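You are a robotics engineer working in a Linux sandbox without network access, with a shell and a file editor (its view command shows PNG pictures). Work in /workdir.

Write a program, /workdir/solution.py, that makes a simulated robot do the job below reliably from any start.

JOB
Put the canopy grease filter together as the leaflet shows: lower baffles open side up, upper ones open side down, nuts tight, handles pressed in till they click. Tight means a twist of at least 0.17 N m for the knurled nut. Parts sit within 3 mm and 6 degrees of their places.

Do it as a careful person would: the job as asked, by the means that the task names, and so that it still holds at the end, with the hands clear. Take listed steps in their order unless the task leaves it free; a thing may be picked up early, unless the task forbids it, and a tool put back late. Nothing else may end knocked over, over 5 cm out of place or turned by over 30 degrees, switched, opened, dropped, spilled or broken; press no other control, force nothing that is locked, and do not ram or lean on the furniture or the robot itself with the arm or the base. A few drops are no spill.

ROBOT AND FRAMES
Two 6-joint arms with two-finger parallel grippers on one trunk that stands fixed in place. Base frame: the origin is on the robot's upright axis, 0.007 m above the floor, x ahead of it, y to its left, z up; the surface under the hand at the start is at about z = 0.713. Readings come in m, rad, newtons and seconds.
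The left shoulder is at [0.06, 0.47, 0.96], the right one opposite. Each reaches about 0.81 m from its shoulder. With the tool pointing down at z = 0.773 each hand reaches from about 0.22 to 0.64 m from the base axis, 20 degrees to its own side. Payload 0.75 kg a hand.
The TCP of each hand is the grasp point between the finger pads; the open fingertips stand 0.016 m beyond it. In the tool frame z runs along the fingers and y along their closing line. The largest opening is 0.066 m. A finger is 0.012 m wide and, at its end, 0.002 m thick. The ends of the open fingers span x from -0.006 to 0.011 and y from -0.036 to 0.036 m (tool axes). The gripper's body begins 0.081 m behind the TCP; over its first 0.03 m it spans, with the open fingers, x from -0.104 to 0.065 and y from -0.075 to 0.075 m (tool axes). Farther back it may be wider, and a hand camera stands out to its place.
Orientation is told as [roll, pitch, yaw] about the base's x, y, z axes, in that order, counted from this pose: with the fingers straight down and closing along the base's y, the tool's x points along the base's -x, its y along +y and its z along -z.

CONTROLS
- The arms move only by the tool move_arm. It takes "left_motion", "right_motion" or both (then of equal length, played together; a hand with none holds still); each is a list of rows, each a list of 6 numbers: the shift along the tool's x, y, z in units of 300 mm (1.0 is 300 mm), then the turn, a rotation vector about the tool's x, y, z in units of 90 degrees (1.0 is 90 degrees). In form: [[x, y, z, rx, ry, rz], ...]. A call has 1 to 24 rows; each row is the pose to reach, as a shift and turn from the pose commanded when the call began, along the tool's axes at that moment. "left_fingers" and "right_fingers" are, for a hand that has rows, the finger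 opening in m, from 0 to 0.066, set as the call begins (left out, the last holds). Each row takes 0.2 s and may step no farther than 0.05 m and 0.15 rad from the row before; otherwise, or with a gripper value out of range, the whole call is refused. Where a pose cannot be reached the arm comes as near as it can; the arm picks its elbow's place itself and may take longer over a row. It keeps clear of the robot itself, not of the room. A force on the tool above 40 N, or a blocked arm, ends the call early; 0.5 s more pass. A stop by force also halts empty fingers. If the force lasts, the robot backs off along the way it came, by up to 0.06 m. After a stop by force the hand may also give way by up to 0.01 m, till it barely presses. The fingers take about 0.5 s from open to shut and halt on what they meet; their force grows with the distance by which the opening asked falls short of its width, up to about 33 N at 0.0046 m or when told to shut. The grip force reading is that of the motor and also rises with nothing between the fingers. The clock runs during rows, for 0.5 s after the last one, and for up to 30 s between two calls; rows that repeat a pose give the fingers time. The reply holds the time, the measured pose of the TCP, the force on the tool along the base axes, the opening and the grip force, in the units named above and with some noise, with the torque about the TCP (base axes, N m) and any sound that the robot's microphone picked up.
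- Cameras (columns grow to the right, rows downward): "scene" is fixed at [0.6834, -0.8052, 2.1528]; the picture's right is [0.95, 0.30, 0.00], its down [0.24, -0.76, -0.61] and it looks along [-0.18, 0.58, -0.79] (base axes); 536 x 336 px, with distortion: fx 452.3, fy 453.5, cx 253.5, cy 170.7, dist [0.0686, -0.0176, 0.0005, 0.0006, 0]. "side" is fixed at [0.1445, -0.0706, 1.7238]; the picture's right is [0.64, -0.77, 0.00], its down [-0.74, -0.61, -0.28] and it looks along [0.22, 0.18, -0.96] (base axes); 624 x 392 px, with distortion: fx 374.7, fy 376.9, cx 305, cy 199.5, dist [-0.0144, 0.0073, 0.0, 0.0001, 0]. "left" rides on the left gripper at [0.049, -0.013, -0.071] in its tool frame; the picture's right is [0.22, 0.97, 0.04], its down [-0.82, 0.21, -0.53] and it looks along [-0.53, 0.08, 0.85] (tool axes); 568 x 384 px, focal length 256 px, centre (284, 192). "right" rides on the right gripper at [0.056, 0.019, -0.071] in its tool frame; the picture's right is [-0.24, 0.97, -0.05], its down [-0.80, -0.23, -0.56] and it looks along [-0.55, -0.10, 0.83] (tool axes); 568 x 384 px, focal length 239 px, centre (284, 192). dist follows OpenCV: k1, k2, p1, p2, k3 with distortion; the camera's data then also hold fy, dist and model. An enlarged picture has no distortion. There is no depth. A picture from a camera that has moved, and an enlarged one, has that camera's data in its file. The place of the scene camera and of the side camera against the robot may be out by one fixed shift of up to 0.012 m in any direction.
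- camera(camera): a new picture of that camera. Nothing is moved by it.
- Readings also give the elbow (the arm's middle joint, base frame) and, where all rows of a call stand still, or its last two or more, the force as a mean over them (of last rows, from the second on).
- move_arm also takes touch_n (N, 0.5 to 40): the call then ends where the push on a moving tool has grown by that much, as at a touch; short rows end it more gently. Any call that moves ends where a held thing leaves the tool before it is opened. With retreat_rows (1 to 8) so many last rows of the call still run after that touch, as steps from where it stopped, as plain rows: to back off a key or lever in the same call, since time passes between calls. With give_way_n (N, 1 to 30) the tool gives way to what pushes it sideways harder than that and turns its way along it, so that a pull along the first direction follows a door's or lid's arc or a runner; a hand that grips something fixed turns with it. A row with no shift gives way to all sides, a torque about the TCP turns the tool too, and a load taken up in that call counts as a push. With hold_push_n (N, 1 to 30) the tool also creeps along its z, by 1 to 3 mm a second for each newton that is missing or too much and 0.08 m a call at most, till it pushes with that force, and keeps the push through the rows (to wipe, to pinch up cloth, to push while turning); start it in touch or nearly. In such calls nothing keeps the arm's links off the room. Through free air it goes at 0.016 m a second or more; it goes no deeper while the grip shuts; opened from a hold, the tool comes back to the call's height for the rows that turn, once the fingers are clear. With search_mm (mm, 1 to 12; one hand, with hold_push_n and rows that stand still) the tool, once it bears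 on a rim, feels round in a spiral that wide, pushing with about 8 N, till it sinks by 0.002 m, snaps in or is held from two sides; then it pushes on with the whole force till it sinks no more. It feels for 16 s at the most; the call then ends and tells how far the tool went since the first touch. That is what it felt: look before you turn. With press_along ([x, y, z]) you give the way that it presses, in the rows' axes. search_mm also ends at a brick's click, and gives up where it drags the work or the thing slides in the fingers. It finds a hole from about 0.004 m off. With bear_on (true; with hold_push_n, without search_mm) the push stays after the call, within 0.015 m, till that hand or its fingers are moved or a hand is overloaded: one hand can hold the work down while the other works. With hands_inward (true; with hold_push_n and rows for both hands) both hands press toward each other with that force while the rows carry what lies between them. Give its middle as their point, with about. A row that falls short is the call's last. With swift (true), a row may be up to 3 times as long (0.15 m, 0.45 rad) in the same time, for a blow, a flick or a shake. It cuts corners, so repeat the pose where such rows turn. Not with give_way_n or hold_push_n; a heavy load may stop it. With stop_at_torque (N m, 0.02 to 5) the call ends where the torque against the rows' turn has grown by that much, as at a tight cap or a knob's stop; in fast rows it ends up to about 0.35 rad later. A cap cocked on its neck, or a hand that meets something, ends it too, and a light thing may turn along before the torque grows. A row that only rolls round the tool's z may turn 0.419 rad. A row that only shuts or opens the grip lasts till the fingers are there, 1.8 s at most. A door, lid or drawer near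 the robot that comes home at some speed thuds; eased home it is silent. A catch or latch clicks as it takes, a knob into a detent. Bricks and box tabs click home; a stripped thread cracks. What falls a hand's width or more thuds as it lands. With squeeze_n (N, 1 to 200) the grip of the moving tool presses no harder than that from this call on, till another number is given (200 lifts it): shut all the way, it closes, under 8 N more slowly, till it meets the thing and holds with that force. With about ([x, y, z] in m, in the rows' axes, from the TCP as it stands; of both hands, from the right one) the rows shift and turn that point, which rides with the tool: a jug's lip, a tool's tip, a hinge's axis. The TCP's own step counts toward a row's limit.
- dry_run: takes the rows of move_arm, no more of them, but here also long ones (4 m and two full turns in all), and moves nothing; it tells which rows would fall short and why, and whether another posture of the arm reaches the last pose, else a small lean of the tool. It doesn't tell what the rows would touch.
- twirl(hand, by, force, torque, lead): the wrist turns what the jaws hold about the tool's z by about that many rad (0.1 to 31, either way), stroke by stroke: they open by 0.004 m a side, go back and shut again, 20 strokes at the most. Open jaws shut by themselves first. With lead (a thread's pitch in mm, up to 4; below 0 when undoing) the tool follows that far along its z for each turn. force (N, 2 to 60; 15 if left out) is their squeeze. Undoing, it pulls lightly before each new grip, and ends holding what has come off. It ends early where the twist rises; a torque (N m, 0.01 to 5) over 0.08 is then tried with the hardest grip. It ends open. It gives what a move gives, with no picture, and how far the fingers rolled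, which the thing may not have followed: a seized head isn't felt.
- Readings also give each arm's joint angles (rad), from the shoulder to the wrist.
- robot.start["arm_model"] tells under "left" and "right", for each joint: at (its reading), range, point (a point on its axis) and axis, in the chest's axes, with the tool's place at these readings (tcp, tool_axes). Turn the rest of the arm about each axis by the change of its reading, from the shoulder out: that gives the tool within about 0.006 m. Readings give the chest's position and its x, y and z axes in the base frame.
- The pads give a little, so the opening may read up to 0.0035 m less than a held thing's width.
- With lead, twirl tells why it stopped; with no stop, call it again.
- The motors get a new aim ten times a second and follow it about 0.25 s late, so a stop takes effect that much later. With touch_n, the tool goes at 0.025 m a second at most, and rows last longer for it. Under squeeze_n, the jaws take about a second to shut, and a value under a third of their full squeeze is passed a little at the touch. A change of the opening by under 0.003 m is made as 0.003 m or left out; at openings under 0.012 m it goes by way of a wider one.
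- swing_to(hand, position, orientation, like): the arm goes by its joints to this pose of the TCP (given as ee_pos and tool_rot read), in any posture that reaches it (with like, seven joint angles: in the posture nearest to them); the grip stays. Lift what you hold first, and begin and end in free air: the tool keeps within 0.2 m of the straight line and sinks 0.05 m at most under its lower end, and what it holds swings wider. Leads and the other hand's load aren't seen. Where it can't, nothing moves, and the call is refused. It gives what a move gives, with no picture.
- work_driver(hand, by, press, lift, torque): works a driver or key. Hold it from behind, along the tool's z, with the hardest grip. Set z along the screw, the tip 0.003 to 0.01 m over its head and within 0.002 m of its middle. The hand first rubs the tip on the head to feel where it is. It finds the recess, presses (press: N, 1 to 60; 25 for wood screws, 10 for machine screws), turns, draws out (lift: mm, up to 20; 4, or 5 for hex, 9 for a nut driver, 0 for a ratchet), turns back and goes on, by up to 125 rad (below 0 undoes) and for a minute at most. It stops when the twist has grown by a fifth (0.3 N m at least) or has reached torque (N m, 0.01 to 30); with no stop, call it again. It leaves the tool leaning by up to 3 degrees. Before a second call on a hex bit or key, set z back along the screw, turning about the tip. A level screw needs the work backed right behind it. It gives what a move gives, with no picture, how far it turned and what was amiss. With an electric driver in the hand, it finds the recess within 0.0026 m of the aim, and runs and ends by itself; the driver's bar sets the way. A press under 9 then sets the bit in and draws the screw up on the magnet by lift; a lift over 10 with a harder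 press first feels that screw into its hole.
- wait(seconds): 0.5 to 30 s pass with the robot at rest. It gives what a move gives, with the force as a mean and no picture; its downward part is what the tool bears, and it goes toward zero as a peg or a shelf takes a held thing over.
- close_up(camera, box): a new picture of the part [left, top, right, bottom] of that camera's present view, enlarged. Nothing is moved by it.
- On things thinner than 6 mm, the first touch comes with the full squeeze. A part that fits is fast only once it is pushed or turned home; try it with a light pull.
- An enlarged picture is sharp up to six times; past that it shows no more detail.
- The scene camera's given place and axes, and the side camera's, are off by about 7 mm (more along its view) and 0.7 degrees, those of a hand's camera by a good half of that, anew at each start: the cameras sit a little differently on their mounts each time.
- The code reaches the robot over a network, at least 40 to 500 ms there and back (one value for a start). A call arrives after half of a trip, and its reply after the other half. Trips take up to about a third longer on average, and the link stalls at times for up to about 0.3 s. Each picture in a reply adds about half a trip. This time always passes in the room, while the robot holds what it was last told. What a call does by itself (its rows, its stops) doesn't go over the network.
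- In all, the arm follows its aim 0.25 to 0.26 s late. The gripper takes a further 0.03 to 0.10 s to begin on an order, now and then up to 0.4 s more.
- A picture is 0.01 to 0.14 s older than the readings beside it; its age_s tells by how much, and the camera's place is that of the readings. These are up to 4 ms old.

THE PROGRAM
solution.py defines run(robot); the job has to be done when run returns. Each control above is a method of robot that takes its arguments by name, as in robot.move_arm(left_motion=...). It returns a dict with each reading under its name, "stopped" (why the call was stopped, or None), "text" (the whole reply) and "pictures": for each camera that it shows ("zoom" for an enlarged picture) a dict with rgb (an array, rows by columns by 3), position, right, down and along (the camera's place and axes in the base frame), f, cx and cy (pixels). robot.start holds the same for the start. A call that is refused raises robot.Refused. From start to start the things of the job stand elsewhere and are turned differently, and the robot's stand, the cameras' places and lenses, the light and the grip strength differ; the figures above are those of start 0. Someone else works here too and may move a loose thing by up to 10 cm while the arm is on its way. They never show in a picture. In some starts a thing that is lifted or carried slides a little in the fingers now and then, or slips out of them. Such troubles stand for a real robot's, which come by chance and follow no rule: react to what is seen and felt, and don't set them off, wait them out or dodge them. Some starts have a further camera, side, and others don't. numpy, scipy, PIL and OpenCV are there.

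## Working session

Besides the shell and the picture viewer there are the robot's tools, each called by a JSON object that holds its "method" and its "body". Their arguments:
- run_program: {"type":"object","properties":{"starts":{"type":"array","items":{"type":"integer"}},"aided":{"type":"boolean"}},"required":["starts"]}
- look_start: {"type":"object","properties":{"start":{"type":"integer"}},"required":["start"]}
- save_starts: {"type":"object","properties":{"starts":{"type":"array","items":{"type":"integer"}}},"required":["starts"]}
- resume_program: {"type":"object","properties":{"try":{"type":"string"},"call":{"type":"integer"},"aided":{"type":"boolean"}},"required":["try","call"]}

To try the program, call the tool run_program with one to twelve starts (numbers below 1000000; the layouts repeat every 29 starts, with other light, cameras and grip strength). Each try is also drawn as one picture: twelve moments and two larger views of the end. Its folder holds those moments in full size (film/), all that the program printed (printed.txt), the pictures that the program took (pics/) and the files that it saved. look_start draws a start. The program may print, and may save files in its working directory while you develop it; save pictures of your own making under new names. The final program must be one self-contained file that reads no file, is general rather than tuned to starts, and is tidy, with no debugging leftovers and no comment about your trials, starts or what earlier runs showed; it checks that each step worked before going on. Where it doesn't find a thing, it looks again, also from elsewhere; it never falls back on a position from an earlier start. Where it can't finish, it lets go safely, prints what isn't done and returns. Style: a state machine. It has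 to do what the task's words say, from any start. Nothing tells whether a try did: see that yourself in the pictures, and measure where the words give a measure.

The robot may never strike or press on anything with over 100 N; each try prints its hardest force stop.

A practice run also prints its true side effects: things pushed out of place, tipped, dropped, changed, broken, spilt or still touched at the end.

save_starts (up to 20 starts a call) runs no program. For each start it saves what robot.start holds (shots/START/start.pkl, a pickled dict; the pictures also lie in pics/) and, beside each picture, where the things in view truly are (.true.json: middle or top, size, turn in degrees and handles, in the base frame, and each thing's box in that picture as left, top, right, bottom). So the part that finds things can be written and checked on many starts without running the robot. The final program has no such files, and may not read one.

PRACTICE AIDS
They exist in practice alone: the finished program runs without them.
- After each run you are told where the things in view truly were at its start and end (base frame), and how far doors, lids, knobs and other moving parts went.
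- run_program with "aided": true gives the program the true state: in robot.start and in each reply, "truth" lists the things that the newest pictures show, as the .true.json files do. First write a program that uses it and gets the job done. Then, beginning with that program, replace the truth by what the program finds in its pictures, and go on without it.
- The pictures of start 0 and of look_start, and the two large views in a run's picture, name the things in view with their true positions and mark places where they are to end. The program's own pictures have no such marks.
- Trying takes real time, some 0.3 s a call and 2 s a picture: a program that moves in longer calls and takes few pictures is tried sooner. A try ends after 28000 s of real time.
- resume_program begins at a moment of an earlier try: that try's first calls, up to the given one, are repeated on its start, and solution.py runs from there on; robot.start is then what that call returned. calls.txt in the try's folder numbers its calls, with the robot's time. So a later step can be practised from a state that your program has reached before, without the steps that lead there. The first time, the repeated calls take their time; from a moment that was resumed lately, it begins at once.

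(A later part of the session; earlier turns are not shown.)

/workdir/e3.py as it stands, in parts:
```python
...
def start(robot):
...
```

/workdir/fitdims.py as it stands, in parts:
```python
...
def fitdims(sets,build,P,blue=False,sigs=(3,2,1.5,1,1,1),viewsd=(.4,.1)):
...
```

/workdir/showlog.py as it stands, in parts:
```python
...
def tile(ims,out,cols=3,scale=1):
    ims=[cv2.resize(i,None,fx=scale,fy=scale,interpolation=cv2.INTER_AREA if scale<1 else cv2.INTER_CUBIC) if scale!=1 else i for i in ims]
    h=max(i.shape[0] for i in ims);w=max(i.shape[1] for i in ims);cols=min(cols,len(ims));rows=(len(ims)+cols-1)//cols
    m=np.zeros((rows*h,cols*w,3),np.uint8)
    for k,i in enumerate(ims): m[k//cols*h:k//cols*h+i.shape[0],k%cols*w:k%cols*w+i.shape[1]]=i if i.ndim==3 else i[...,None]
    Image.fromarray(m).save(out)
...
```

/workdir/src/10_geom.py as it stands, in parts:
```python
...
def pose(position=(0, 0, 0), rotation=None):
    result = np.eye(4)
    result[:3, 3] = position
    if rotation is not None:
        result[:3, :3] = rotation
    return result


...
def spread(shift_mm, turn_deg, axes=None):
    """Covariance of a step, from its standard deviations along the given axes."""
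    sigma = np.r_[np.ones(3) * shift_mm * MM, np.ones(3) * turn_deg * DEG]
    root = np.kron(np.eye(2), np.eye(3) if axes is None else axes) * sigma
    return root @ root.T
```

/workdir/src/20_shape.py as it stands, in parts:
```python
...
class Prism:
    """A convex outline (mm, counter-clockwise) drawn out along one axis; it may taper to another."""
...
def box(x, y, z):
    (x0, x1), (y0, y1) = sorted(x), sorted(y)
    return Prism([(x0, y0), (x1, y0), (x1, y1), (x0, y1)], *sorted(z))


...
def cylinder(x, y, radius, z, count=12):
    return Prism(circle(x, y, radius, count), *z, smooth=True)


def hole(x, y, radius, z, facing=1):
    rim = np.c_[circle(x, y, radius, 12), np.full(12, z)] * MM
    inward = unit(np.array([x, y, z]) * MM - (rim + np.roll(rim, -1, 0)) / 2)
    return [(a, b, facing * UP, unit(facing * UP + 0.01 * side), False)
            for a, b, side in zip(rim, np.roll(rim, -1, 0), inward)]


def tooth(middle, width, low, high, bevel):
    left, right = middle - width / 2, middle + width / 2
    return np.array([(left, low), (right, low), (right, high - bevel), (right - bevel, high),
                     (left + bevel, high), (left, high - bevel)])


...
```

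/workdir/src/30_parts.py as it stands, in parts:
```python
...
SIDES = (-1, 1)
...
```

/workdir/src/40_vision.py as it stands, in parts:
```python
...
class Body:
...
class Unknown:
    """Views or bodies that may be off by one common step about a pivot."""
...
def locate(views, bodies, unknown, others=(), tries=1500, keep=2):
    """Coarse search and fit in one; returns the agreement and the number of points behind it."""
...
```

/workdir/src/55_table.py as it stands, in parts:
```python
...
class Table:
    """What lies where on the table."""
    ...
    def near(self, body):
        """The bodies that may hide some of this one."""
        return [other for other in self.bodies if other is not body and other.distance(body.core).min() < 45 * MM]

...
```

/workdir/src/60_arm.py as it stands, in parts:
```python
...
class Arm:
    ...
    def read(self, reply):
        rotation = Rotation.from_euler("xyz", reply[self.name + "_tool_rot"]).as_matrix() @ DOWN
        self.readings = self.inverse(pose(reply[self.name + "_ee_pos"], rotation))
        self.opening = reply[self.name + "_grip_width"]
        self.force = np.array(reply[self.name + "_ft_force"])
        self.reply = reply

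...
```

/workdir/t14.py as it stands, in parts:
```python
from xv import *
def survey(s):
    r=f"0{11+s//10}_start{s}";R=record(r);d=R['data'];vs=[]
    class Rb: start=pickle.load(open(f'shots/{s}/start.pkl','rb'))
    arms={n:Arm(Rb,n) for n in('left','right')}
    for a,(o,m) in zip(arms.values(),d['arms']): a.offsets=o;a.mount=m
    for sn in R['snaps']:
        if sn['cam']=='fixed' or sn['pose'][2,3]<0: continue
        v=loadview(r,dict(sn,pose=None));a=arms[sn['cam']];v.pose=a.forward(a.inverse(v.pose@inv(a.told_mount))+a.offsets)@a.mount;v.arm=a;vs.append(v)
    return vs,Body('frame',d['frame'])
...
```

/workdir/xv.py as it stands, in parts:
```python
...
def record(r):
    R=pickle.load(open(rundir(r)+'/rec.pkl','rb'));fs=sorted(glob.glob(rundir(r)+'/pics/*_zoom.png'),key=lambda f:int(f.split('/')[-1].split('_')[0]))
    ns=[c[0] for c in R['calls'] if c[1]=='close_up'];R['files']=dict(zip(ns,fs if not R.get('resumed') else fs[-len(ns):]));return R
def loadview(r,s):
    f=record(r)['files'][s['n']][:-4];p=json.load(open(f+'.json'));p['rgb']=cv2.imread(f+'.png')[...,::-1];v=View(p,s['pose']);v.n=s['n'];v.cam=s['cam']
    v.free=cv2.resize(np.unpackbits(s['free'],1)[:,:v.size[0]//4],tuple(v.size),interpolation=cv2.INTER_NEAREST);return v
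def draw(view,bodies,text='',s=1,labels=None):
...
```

```bash
cd /workdir && grep mount runs/013_start44/log.txt | head -3; python3 - <<'E'
s=open('t14.py').read()
s=s.replace('''def survey(s):
    r=f"0{11+s//10}_start{s}";R=record(r);d=R['data'];vs=[]
    class Rb: start=pickle.load(open(f'shots/{s}/start.pkl','rb'))
    arms={n:Arm(Rb,n) for n in('left','right')}''','''def survey(r):
    R=record(r);d=R['data'];vs=[];arms={}
    for n in('left','right'):
        sn=[x for x in R['snaps'] if x['cam']==n and x['tag']=='survey'][0];p=json.load(open(R['files'][sn['n']][:-3]+'json'));p['rgb']=np.zeros((384,568,3),np.uint8)
        class Rb: start=dict(R['calls'][sn['n']-2][3],pictures={n:p})
        arms[n]=Arm(Rb,n)''').replace("sn['pose'][2,3]<0:","sn['pose'][2,3]<0 or sn['tag'] not in (None,'survey'):")
open('t14.py','w').write(s)
E
cat > t16.py <<'E'
from fitdims import *
S={};ims=[]
for r in ('013_start29','013_start35','013_start40'):
    R=record(r);B=[Body(*b) for b in R['data']['bodies']];T=Table(B[0]);T.parts=B[1:]
    for k,b in enumerate(B):
        w=[loadview(r,s) for s in R['snaps'] if s['tag']=='m%d'%k]
        if not w: continue
        up=b.pose[2,2]>.7;w=[v for v in w if locate([v],[b],Unknown(v,spread(1.2,.1)),T.near(b))[0]>.45]
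        S.setdefault(b.kind+('' if up or b.kind=='handle' else 'v'),[]).append((w,b,T.near(b),[3,3,1,.3,.3,2] if b.kind!='handle' else [3]*6))
def comb(P):
    l,w,t,tw,th,tb,tww,sl,slh,hr,sy=P
    return [box((-l,l),(-w,w),(0,t))]+[Prism(tooth((k-2)*48,tw,t,th,tb)[::-1,::-1],-tww,tww,axis=1) for k in range(5)]+[cylinder(a*sy,0,sl,(t,slh),16) for a in SIDES],[hole(a*sy,0,hr,slh) for a in SIDES],False
def frame(P):
    fx,ix,fy,iy,h,bw,bh,bb,cr,ch,sr,sh=P;s=[]
    for a in SIDES:
        s+=[box((a*fx,a*ix),(-fy,fy),(0,h)),box((-fx,fx),(a*fy,a*iy),(0,h)),box((a*73,a*fx),(-fy,fy),(0,2)),box((-fx,fx),(a*118,a*fy),(0,2))]+[Prism(tooth((k-2.5)*48,bw,2,bh,bb),*sorted((a*76,a*94)),axis=0) for k in range(6)]
        for b in SIDES: s+=[cylinder(a*85,b*125,cr,(2,ch)),cylinder(a*85,b*125,sr,(ch,sh))]
    return s,[],False
sg=(4,3,2,1.5,1.2,1.2)
fitdims(S['handle'],handle,[40.2,5,17.5,27.5,1.2,5,5,.4,2.9,6],sigs=sg)
for k in ('baffle','bafflev'): fitdims(S[k],baffle,[96.2,15,13.8,1,1],sigs=sg[2:])
fitdims(S['nut'],nut,[11,11.3,3.1],sigs=sg);fitdims(S['strip'],strip,[137,9,6,125,3.65,35,3.5],sigs=sg);fitdims(S['block'],block,[50,30,10,18,4],sigs=sg)
fitdims(S['comb'],comb,[137,9,4,16.4,17.3,2,9,7.6,17.8,4.1,125],sigs=sg);fitdims(S['frame'],frame,[100,97,142,139,27.7,16.4,15.2,2,6.1,16,2.85,49.3],sigs=sg)
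tile([draw(v,[S[k][1][1]],k) for k in S for v in S[k][1][0][1:3]][:16],'tmp/a.png',4,.75)
E
python3 t16.py
```

```text
7 left mount [-0.97  4.42  6.23  0.13 -0.41  0.67] (np.float64(0.5365598724020622), 608)
11 left mount [ 2.95  7.72  6.31 -0.09  0.07 -0.04] (np.float64(0.31389062513606797), 583)
15 left mount [-2.71  7.44 11.    0.38 -0.45  1.72] (np.float64(0.6101377646506634), 568)
[40.05  5.08 18.25 27.21  0.46  5.23  4.48  0.13  2.1   6.76] w 0.64 dz -0.36000000000000004 4
[96.31 15.15 12.55  1.12  0.28] w 0.65 dz 0.4 3
[96.22 14.99 13.78  0.71 -0.03] w 0.5 dz -0.25 3
[10.97 12.4   3.27] w 0.68 dz -0.68 3
[136.93   8.94   7.65 124.97   3.78  35.     3.5 ] w 0.75 dz -0.25999999999999995 3
[49.97 29.77 10.02 17.63  4.06] w 0.65 dz 0.05 3
[136.71   8.86   4.91  16.32  17.98   1.97   8.93   7.95  18.3    4.11 124.98] w 0.68 dz -0.47 3
[100.08  97.54 142.08 139.29  27.25  16.35  14.88   1.9    6.02  15.64   2.99  48.52] w 0.64 dz 0.12000000000000001 3
```

View /workdir/tmp/a.png

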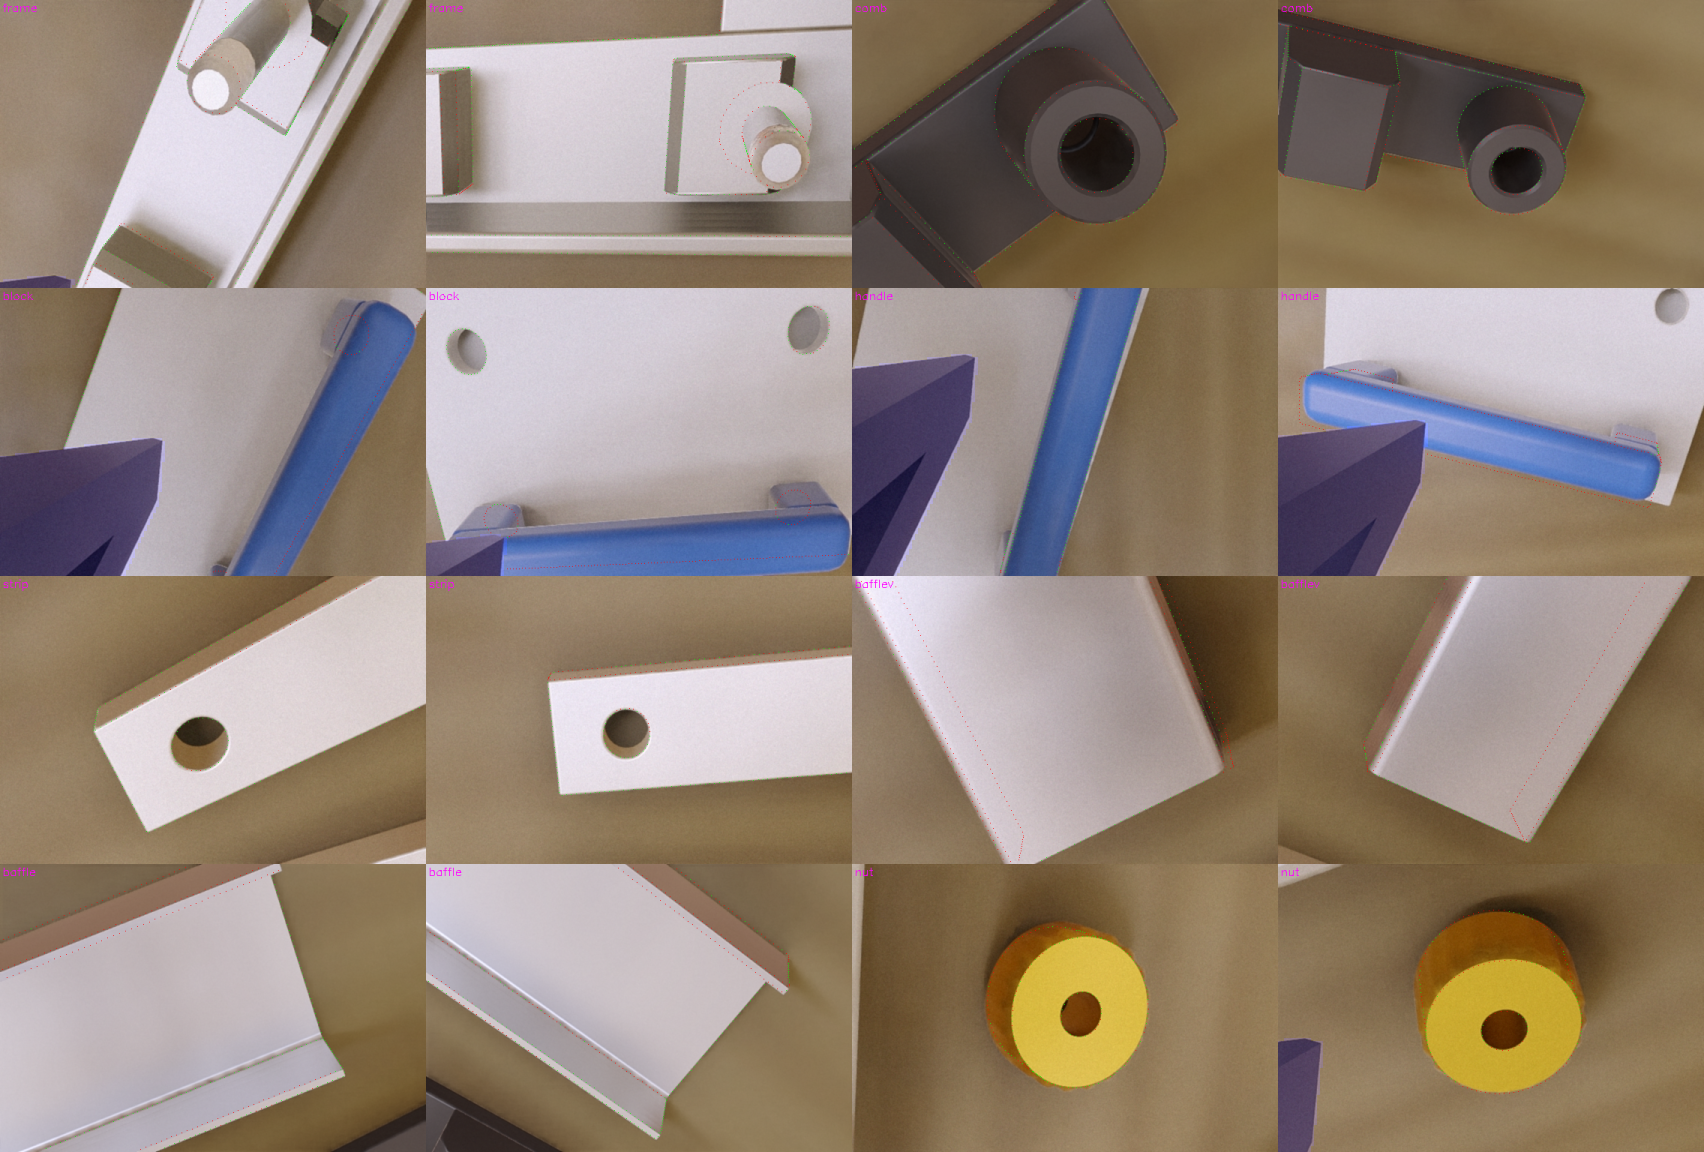

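```bash
cd /workdir && ls && wc -l src/*.py && cat mk.sh dev_head.py dev_tail.py && cat src/10_geom.py src/20_shape.py src/30_parts.py
```

```text
dev_head.py
dev_tail.py
dims.pkl
e3.py
e4.py
fitdims.py
lib0.py
mk.sh
mkx.sh
mont.py
old
pics
runs
shots
showlog.py
solution.py
src
start0
sv.py
t13.py
t14.py
t15.py
t16.py
tmp
xarm.py
xbase.py
xdims.py
xkin.py
xplot.py
xv.py
  112 src/10_geom.py
  135 src/20_shape.py
   74 src/30_parts.py
  275 src/40_vision.py
  135 src/50_find.py
   82 src/55_table.py
  194 src/60_arm.py
  132 src/70_survey.py
 1139 total
cat dev_head.py src/*.py dev_tail.py "$@" > solution.py
import os
os.environ['OPENBLAS_NUM_THREADS'] = '1'
import builtins, pickle, time, traceback
import numpy as np
np.set_printoptions(precision=2, suppress=True, linewidth=200)
SC = np.array([.001] * 3 + [np.pi / 180] * 3)
DEV = dict(n=0, log=None, view=None, bodies=lambda: [], snaps=[], calls=[])
def print(*a):
    if DEV['log'] is None: return builtins.print(*a)
    builtins.print(DEV['n'], *a, file=DEV['log'], flush=True)


class Proxy:
    def __init__(s, robot):
        DEV['robot'] = robot
    def __getattr__(s, name):
        if name.startswith('__'): raise AttributeError(name)
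        f = getattr(DEV['robot'], name)
        if name in ('start', 'Refused'): return f
        def call(**kw):
            snap()
            r = f(**kw); DEV['n'] += 1
            DEV['calls'].append((DEV['n'], name, kw, {k: v for k, v in r.items() if k != 'pictures'}))
            extra = [l for l in r['text'].split('\n')[1:] if not l.startswith(('left_', 'right_', 'chest', 't:', 'left joint', 'right joint'))]
            if name != 'close_up' and (r['stopped'] or 'ound' in r['text']): print('  <', name, r['stopped'], [l for l in extra if 'ound' in l])
            return r
        return call
_close_up = close_up
def close_up(*a):
    DEV['view'] = v = _close_up(*a); v.n = DEV['n']; return v
def snap():
    v = DEV['view']
    if v is not None:
        DEV['snaps'].append(dict(n=v.n, pose=v.pose, free=np.packbits(v.free[::4, ::4], 1), cam=v.arm.name if hasattr(v, 'arm') else 'fixed', bodies=[(b.kind, b.pose) for b in DEV['bodies']()], tag=DEV.get('tag')))
    DEV['view'] = None
def dump():
    pickle.dump(dict(snaps=DEV['snaps'], calls=DEV['calls'], data=DEV.get('data')), open('rec.pkl', 'wb'))
def run(robot):
    DEV['log'] = open('log.txt', 'w'); t = time.time()
    try: main(Proxy(robot))
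    except Exception:
        print(traceback.format_exc()); builtins.print(traceback.format_exc()[-350:])
    snap(); dump(); builtins.print('calls', DEV['n'], 'real', int(time.time() - t), 'cpu', int(time.process_time()))
import copy
import itertools

import cv2
import numpy as np
from scipy.linalg import block_diag
from scipy.spatial.transform import Rotation

cv2.setNumThreads(1)

MM = 0.001
DEG = np.pi / 180
UP = np.array([0.0, 0.0, 1.0])


# ---------------------------------------------------------------------------
# Rigid motions. A pose is a 4 x 4 matrix; a step is a shift and a rotation
# vector, both along the base axes, about the pose's own origin.
# ---------------------------------------------------------------------------

def turn(vector):
    return cv2.Rodrigues(np.asarray(vector, float))[0]


def turn_vector(matrix):
    return Rotation.from_matrix(matrix).as_rotvec()


def rot_x(angle):
    return turn([angle, 0, 0])


def rot_y(angle):
    return turn([0, angle, 0])


def rot_z(angle):
    return turn([0, 0, angle])


def pose(position=(0, 0, 0), rotation=None):
    result = np.eye(4)
    result[:3, 3] = position
    if rotation is not None:
        result[:3, :3] = rotation
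    return result


def inv(place):
    return pose(-place[:3, :3].T @ place[:3, 3], place[:3, :3].T)


def apply(place, points):
    return np.asarray(points, float) @ place[:3, :3].T + place[:3, 3]


def carried(places, points):
    """The points as each of many poses would carry them."""
    return np.asarray(points) @ places[..., :3, :3].swapaxes(-1, -2) + places[..., None, :3, 3]


def stepped(place, step):
    return pose(place[:3, 3] + step[:3], turn(step[3:]) @ place[:3, :3])


def step_between(start, end):
    return np.r_[end[:3, 3] - start[:3, 3], turn_vector(end[:3, :3] @ start[:3, :3].T)]


def shifted(place, shift):
    return pose(place[:3, 3] + shift, place[:3, :3])


def raised(place, height):
    return shifted(place, height * UP)


def heading(place):
    return np.arctan2(place[1, 0], place[0, 0])


def wrap(angle, period=2 * np.pi):
    return (angle + period / 2) % period - period / 2


def norm(vectors):
    return np.sqrt((np.asarray(vectors) ** 2).sum(-1))


def unit(vectors):
    return vectors / np.maximum(norm(vectors), 1e-12)[..., None]


def cross(a, b):
    return np.stack([a[..., 1] * b[..., 2] - a[..., 2] * b[..., 1],
                     a[..., 2] * b[..., 0] - a[..., 0] * b[..., 2],
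                     a[..., 0] * b[..., 1] - a[..., 1] * b[..., 0]], -1)


def lever(offset):
    """Maps a step about one point to the same motion told about point + offset."""
    x, y, z = offset
    result = np.eye(6)
    result[:3, 3:] = [[0, z, -y], [-z, 0, x], [y, -x, 0]]
    return result


def spread(shift_mm, turn_deg, axes=None):
    """Covariance of a step, from its standard deviations along the given axes."""
    sigma = np.r_[np.ones(3) * shift_mm * MM, np.ones(3) * turn_deg * DEG]
    root = np.kron(np.eye(2), np.eye(3) if axes is None else axes) * sigma
    return root @ root.T


# ---------------------------------------------------------------------------
# Shapes: unions of convex prisms, with sample points along their real edges.
# ---------------------------------------------------------------------------

class Prism:
    """A convex outline (mm, counter-clockwise) drawn out along one axis; it may taper to another."""

    def __init__(self, outline, low, high, axis=2, smooth=False, taper=None):
        order = [(axis + 1) % 3, (axis + 2) % 3, axis]
        bottom, top = np.zeros((2, len(outline), 3))
        bottom[:, order] = np.c_[np.array(outline), np.full(len(outline), low)] * MM
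        top[:, order] = np.c_[np.array(outline if taper is None else taper), np.full(len(outline), high)] * MM
        cap = np.eye(3)[axis]
        sides = unit(cross(np.roll(bottom, -1, 0) - bottom, top - bottom))
        self.corners = np.r_[bottom, top]
        self.normals = np.r_[sides, [cap, -cap]]
        self.offsets = np.r_[(sides * bottom).sum(1), high * MM, -low * MM]
        self.square = np.abs(self.normals).max(1).min() > 0.9999
        self.edges = []
        for i, side in enumerate(sides):
            j = (i + 1) % len(sides)
            self.edges += [(bottom[i], bottom[j], side, -cap, False),
                           (top[i], top[j], side, cap, False),
                           (bottom[i], top[i], side, sides[i - 1], smooth)]

    def contains(self, points):
        return (points @ self.normals.T < self.offsets).all(-1)


def box(x, y, z):
    (x0, x1), (y0, y1) = sorted(x), sorted(y)
    return Prism([(x0, y0), (x1, y0), (x1, y1), (x0, y1)], *sorted(z))


def circle(x, y, radius, count):
    angles = (np.arange(count) + 0.5) * 2 * np.pi / count
    radius = radius * 1.5 / (0.5 + np.cos(np.pi / count))
    return np.c_[x + radius * np.cos(angles), y + radius * np.sin(angles)]


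def cylinder(x, y, radius, z, count=12):
    return Prism(circle(x, y, radius, count), *z, smooth=True)


def hole(x, y, radius, z, facing=1):
    rim = np.c_[circle(x, y, radius, 12), np.full(12, z)] * MM
    inward = unit(np.array([x, y, z]) * MM - (rim + np.roll(rim, -1, 0)) / 2)
    return [(a, b, facing * UP, unit(facing * UP + 0.01 * side), False)
            for a, b, side in zip(rim, np.roll(rim, -1, 0), inward)]


def tooth(middle, width, low, high, bevel):
    left, right = middle - width / 2, middle + width / 2
    return np.array([(left, low), (right, low), (right, high - bevel), (right - bevel, high),
                     (left + bevel, high), (left, high - bevel)])


def chamfered(x, y, cut):
    (x0, x1), (y0, y1) = x, y
    return [(x0 + cut, y0), (x1 - cut, y0), (x1, y0 + cut), (x1, y1 - cut),
            (x1 - cut, y1), (x0 + cut, y1), (x0, y1 - cut), (x0, y0 + cut)]


class Shape:
    """A rounded shape shows no edges but its silhouette."""

    def __init__(self, solids, holes=(), spacing=1.5 * MM, rounded=False):
        self.solids = solids
        corners = np.concatenate([s.corners for s in solids])
        self.low, self.high = corners.min(0), corners.max(0)
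        self.corners = np.array(list(itertools.product(*zip(self.low, self.high))))
        self.boxes = np.array([[s.corners.min(0), s.corners.max(0)] for s in solids], np.float32)
        edges = [e for s in solids for e in s.edges]
        solid_edges = len(edges)
        edges += [e for rim in holes for e in rim]
        start, end, first, second, smooth = map(np.array, zip(*edges))
        counts = np.maximum(1, np.round(norm(end - start) / spacing)).astype(int)
        edge = np.repeat(np.arange(len(edges)), counts)
        share = np.concatenate([(np.arange(n) + 0.5) / n for n in counts])
        points = start[edge] + share[:, None] * (end - start)[edge]
        along = unit(end - start)[edge]
        real = (edge >= solid_edges) | self.creased(points, first[edge], cross(along, first[edge]))
        self.edge, self.share = edge[real], share[real]
        self.start, self.end = start, end
        self.points, self.along = points[real], along[real]
        self.first, self.second, self.smooth = first[self.edge], second[self.edge], smooth[self.edge] | rounded

    def creased(self, points, u, v):
        """False where the union of the solids is flat or closed round an edge."""
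        angles = (np.arange(16) + 0.5) * np.pi / 8
        ring = points[:, None] + 0.1 * MM * (np.cos(angles)[:, None] * u[:, None]
                                             + np.sin(angles)[:, None] * v[:, None])
        inside = np.zeros(ring.shape[:2], bool)
        for solid, (low, high) in zip(self.solids, self.boxes):
            near = ((points > low - MM) & (points < high + MM)).all(1)
            inside[near] |= solid.contains(ring[near])
        return inside.sum(1) % 8 != 0

    def hides(self, points, eye):
        """Which points are hidden from the eye; all in the shape's own axes."""
        hidden = np.zeros(len(points), bool)
        rays = unit(eye - points) + 1e-9
        points = points + 0.4 * MM * rays
        a, b = (self.low - points) / rays, (self.high - points) / rays
        near = np.flatnonzero(np.maximum(np.minimum(a, b).max(1), 0) < np.maximum(a, b).min(1))
        if not len(near):
            return hidden
        points, rays = points[near], rays[near]
        enter, leave = np.float32(0), np.float32(9)
        for k, (start, ray) in enumerate(zip(points.T.astype(np.float32), rays.T.astype(np.float32))):
            a, b = (self.boxes[:, :, k].T[:, :, None] - start) / ray
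            enter, leave = np.maximum(enter, np.minimum(a, b)), np.minimum(leave, np.maximum(a, b))
        for solid, struck in zip(self.solids, leave - enter > 0.1 * MM):
            index = np.flatnonzero(struck)
            if len(index) and not solid.square:
                rate = rays[index] @ solid.normals.T
                reach = (solid.offsets - points[index] @ solid.normals.T) / rate
                depth = np.where(rate > 0, reach, 9).min(1) - np.where(rate < 0, reach, 0).max(1)
                index = index[depth > 0.1 * MM]
            hidden[near[index]] = True
        return hidden

    def distance(self, points):
        """How far points lie from the boxes round the solids; below zero inside."""
        def from_box(points, low, high):
            beyond = np.maximum(low - points, points - high)
            return norm(np.maximum(beyond, 0)) + np.minimum(beyond.max(-1), 0)

        result = from_box(points, self.low, self.high)
        near = result < 12 * MM
        if near.any():
            result[near] = from_box(points[near][:, None].astype(np.float32), *self.boxes.swapaxes(0, 1)).min(1)
        return result


# ---------------------------------------------------------------------------
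# The kit, in mm. Each part has its origin under its middle and its length
# along x; the frame has its baffles along x.
# ---------------------------------------------------------------------------

SIDES = (-1, 1)
PITCH = 48
STUD_X, STUD_Y, STUD_TOP = 85, 125, 49.3
PIN_X = 35


def frame_shape():
    solids = []
    for a in SIDES:
        solids += [box((a * 100, a * 97), (-142, 142), (0, 27.7)), box((-100, 100), (a * 142, a * 139), (0, 27.7)),
                   box((a * 73, a * 100), (-142, 142), (0, 2)), box((-100, 100), (a * 118, a * 142), (0, 2))]
        solids += [Prism(tooth((k - 2.5) * PITCH, 16.4, 2, 15.2, 2), *sorted((a * 76, a * 94)), axis=0)
                   for k in range(6)]
        for b in SIDES:
            solids += [cylinder(a * STUD_X, b * STUD_Y, 6.1, (2, 16)),
                       cylinder(a * STUD_X, b * STUD_Y, 2.85, (16, STUD_TOP))]
    return Shape(solids)


def baffle_shape():
    return Shape([box((-96.2, 96.2), (-15, 15), (0, 1))]
                 + [box((-96.2, 96.2), (a * 15, a * 14), (0, 13.8)) for a in SIDES])


def comb_shape():
    teeth = [Prism(tooth((k - 2) * PITCH, 16.4, 4, 17.3, 2)[::-1, ::-1], -9, 9, axis=1) for k in range(5)]
    sleeves = [cylinder(a * STUD_Y, 0, 7.6, (4, 17.8), 16) for a in SIDES]
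    return Shape([box((-137, 137), (-9, 9), (0, 4)), *teeth, *sleeves],
                 [hole(a * STUD_Y, 0, 4.1, 17.8) for a in SIDES])


def strip_shape():
    return Shape([box((-137, 137), (-9, 9), (0, 6))],
                 [hole(a * x, 0, radius, 6) for a in SIDES for x, radius in ((STUD_Y, 3.65), (PIN_X, 3.5))])


def nut_shape():
    return Shape([cylinder(0, 0, 11, (0, 11.3), 24)], [hole(0, 0, 3.1, 11.3)], 0.8 * MM)


def handle_shape():
    bar = Prism(chamfered((-5, 5), (17.5, 27.5), 1.2), -40.2, 40.2, axis=0)
    posts = [Prism(chamfered((a * PIN_X - 5, a * PIN_X + 5), (-5, 5), 0.4), 0, 19) for a in SIDES]
    pins = [cylinder(a * PIN_X, 0, 2.9, (-6, 0)) for a in SIDES]
    return Shape([bar, *posts, *pins], spacing=MM, rounded=True)


def block_shape():
    return Shape([box((-50, 50), (-30, 30), (0, 10))], [hole(a * PIN_X, b * 18, 4, 10) for a in SIDES for b in SIDES])


def finger_shape(opening, sections):
    """Both fingers in the tool's axes; a section gives z, the ends in x, and the faces in y."""
    def outline(section, side):
        _, x0, x1, *faces = section
        y0, y1 = sorted(side * (y + opening / 2 / MM) for y in faces)
        return [(x0, y0), (x1, y0), (x1, y1), (x0, y1)]

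    return Shape([Prism(outline(back, side), back[0], front[0], taper=outline(front, side))
                  for side in SIDES for front, back in zip(sections, sections[1:])], spacing=0.7 * MM, rounded=True)


FINGER = [(16, -1.5, 8.45, -0.08, 1.6), (-30, -17.75, 17.3, 4.4, 22.4), (-43, -22.5, 22, 5.5, 28),
          (-52, -26, 29, 6, 30), (-81, -36, 29, 7, 36)]

SHAPES = {"frame": frame_shape(), "baffle": baffle_shape(), "comb": comb_shape(), "strip": strip_shape(),
          "nut": nut_shape(), "handle": handle_shape(), "block": block_shape()}
```

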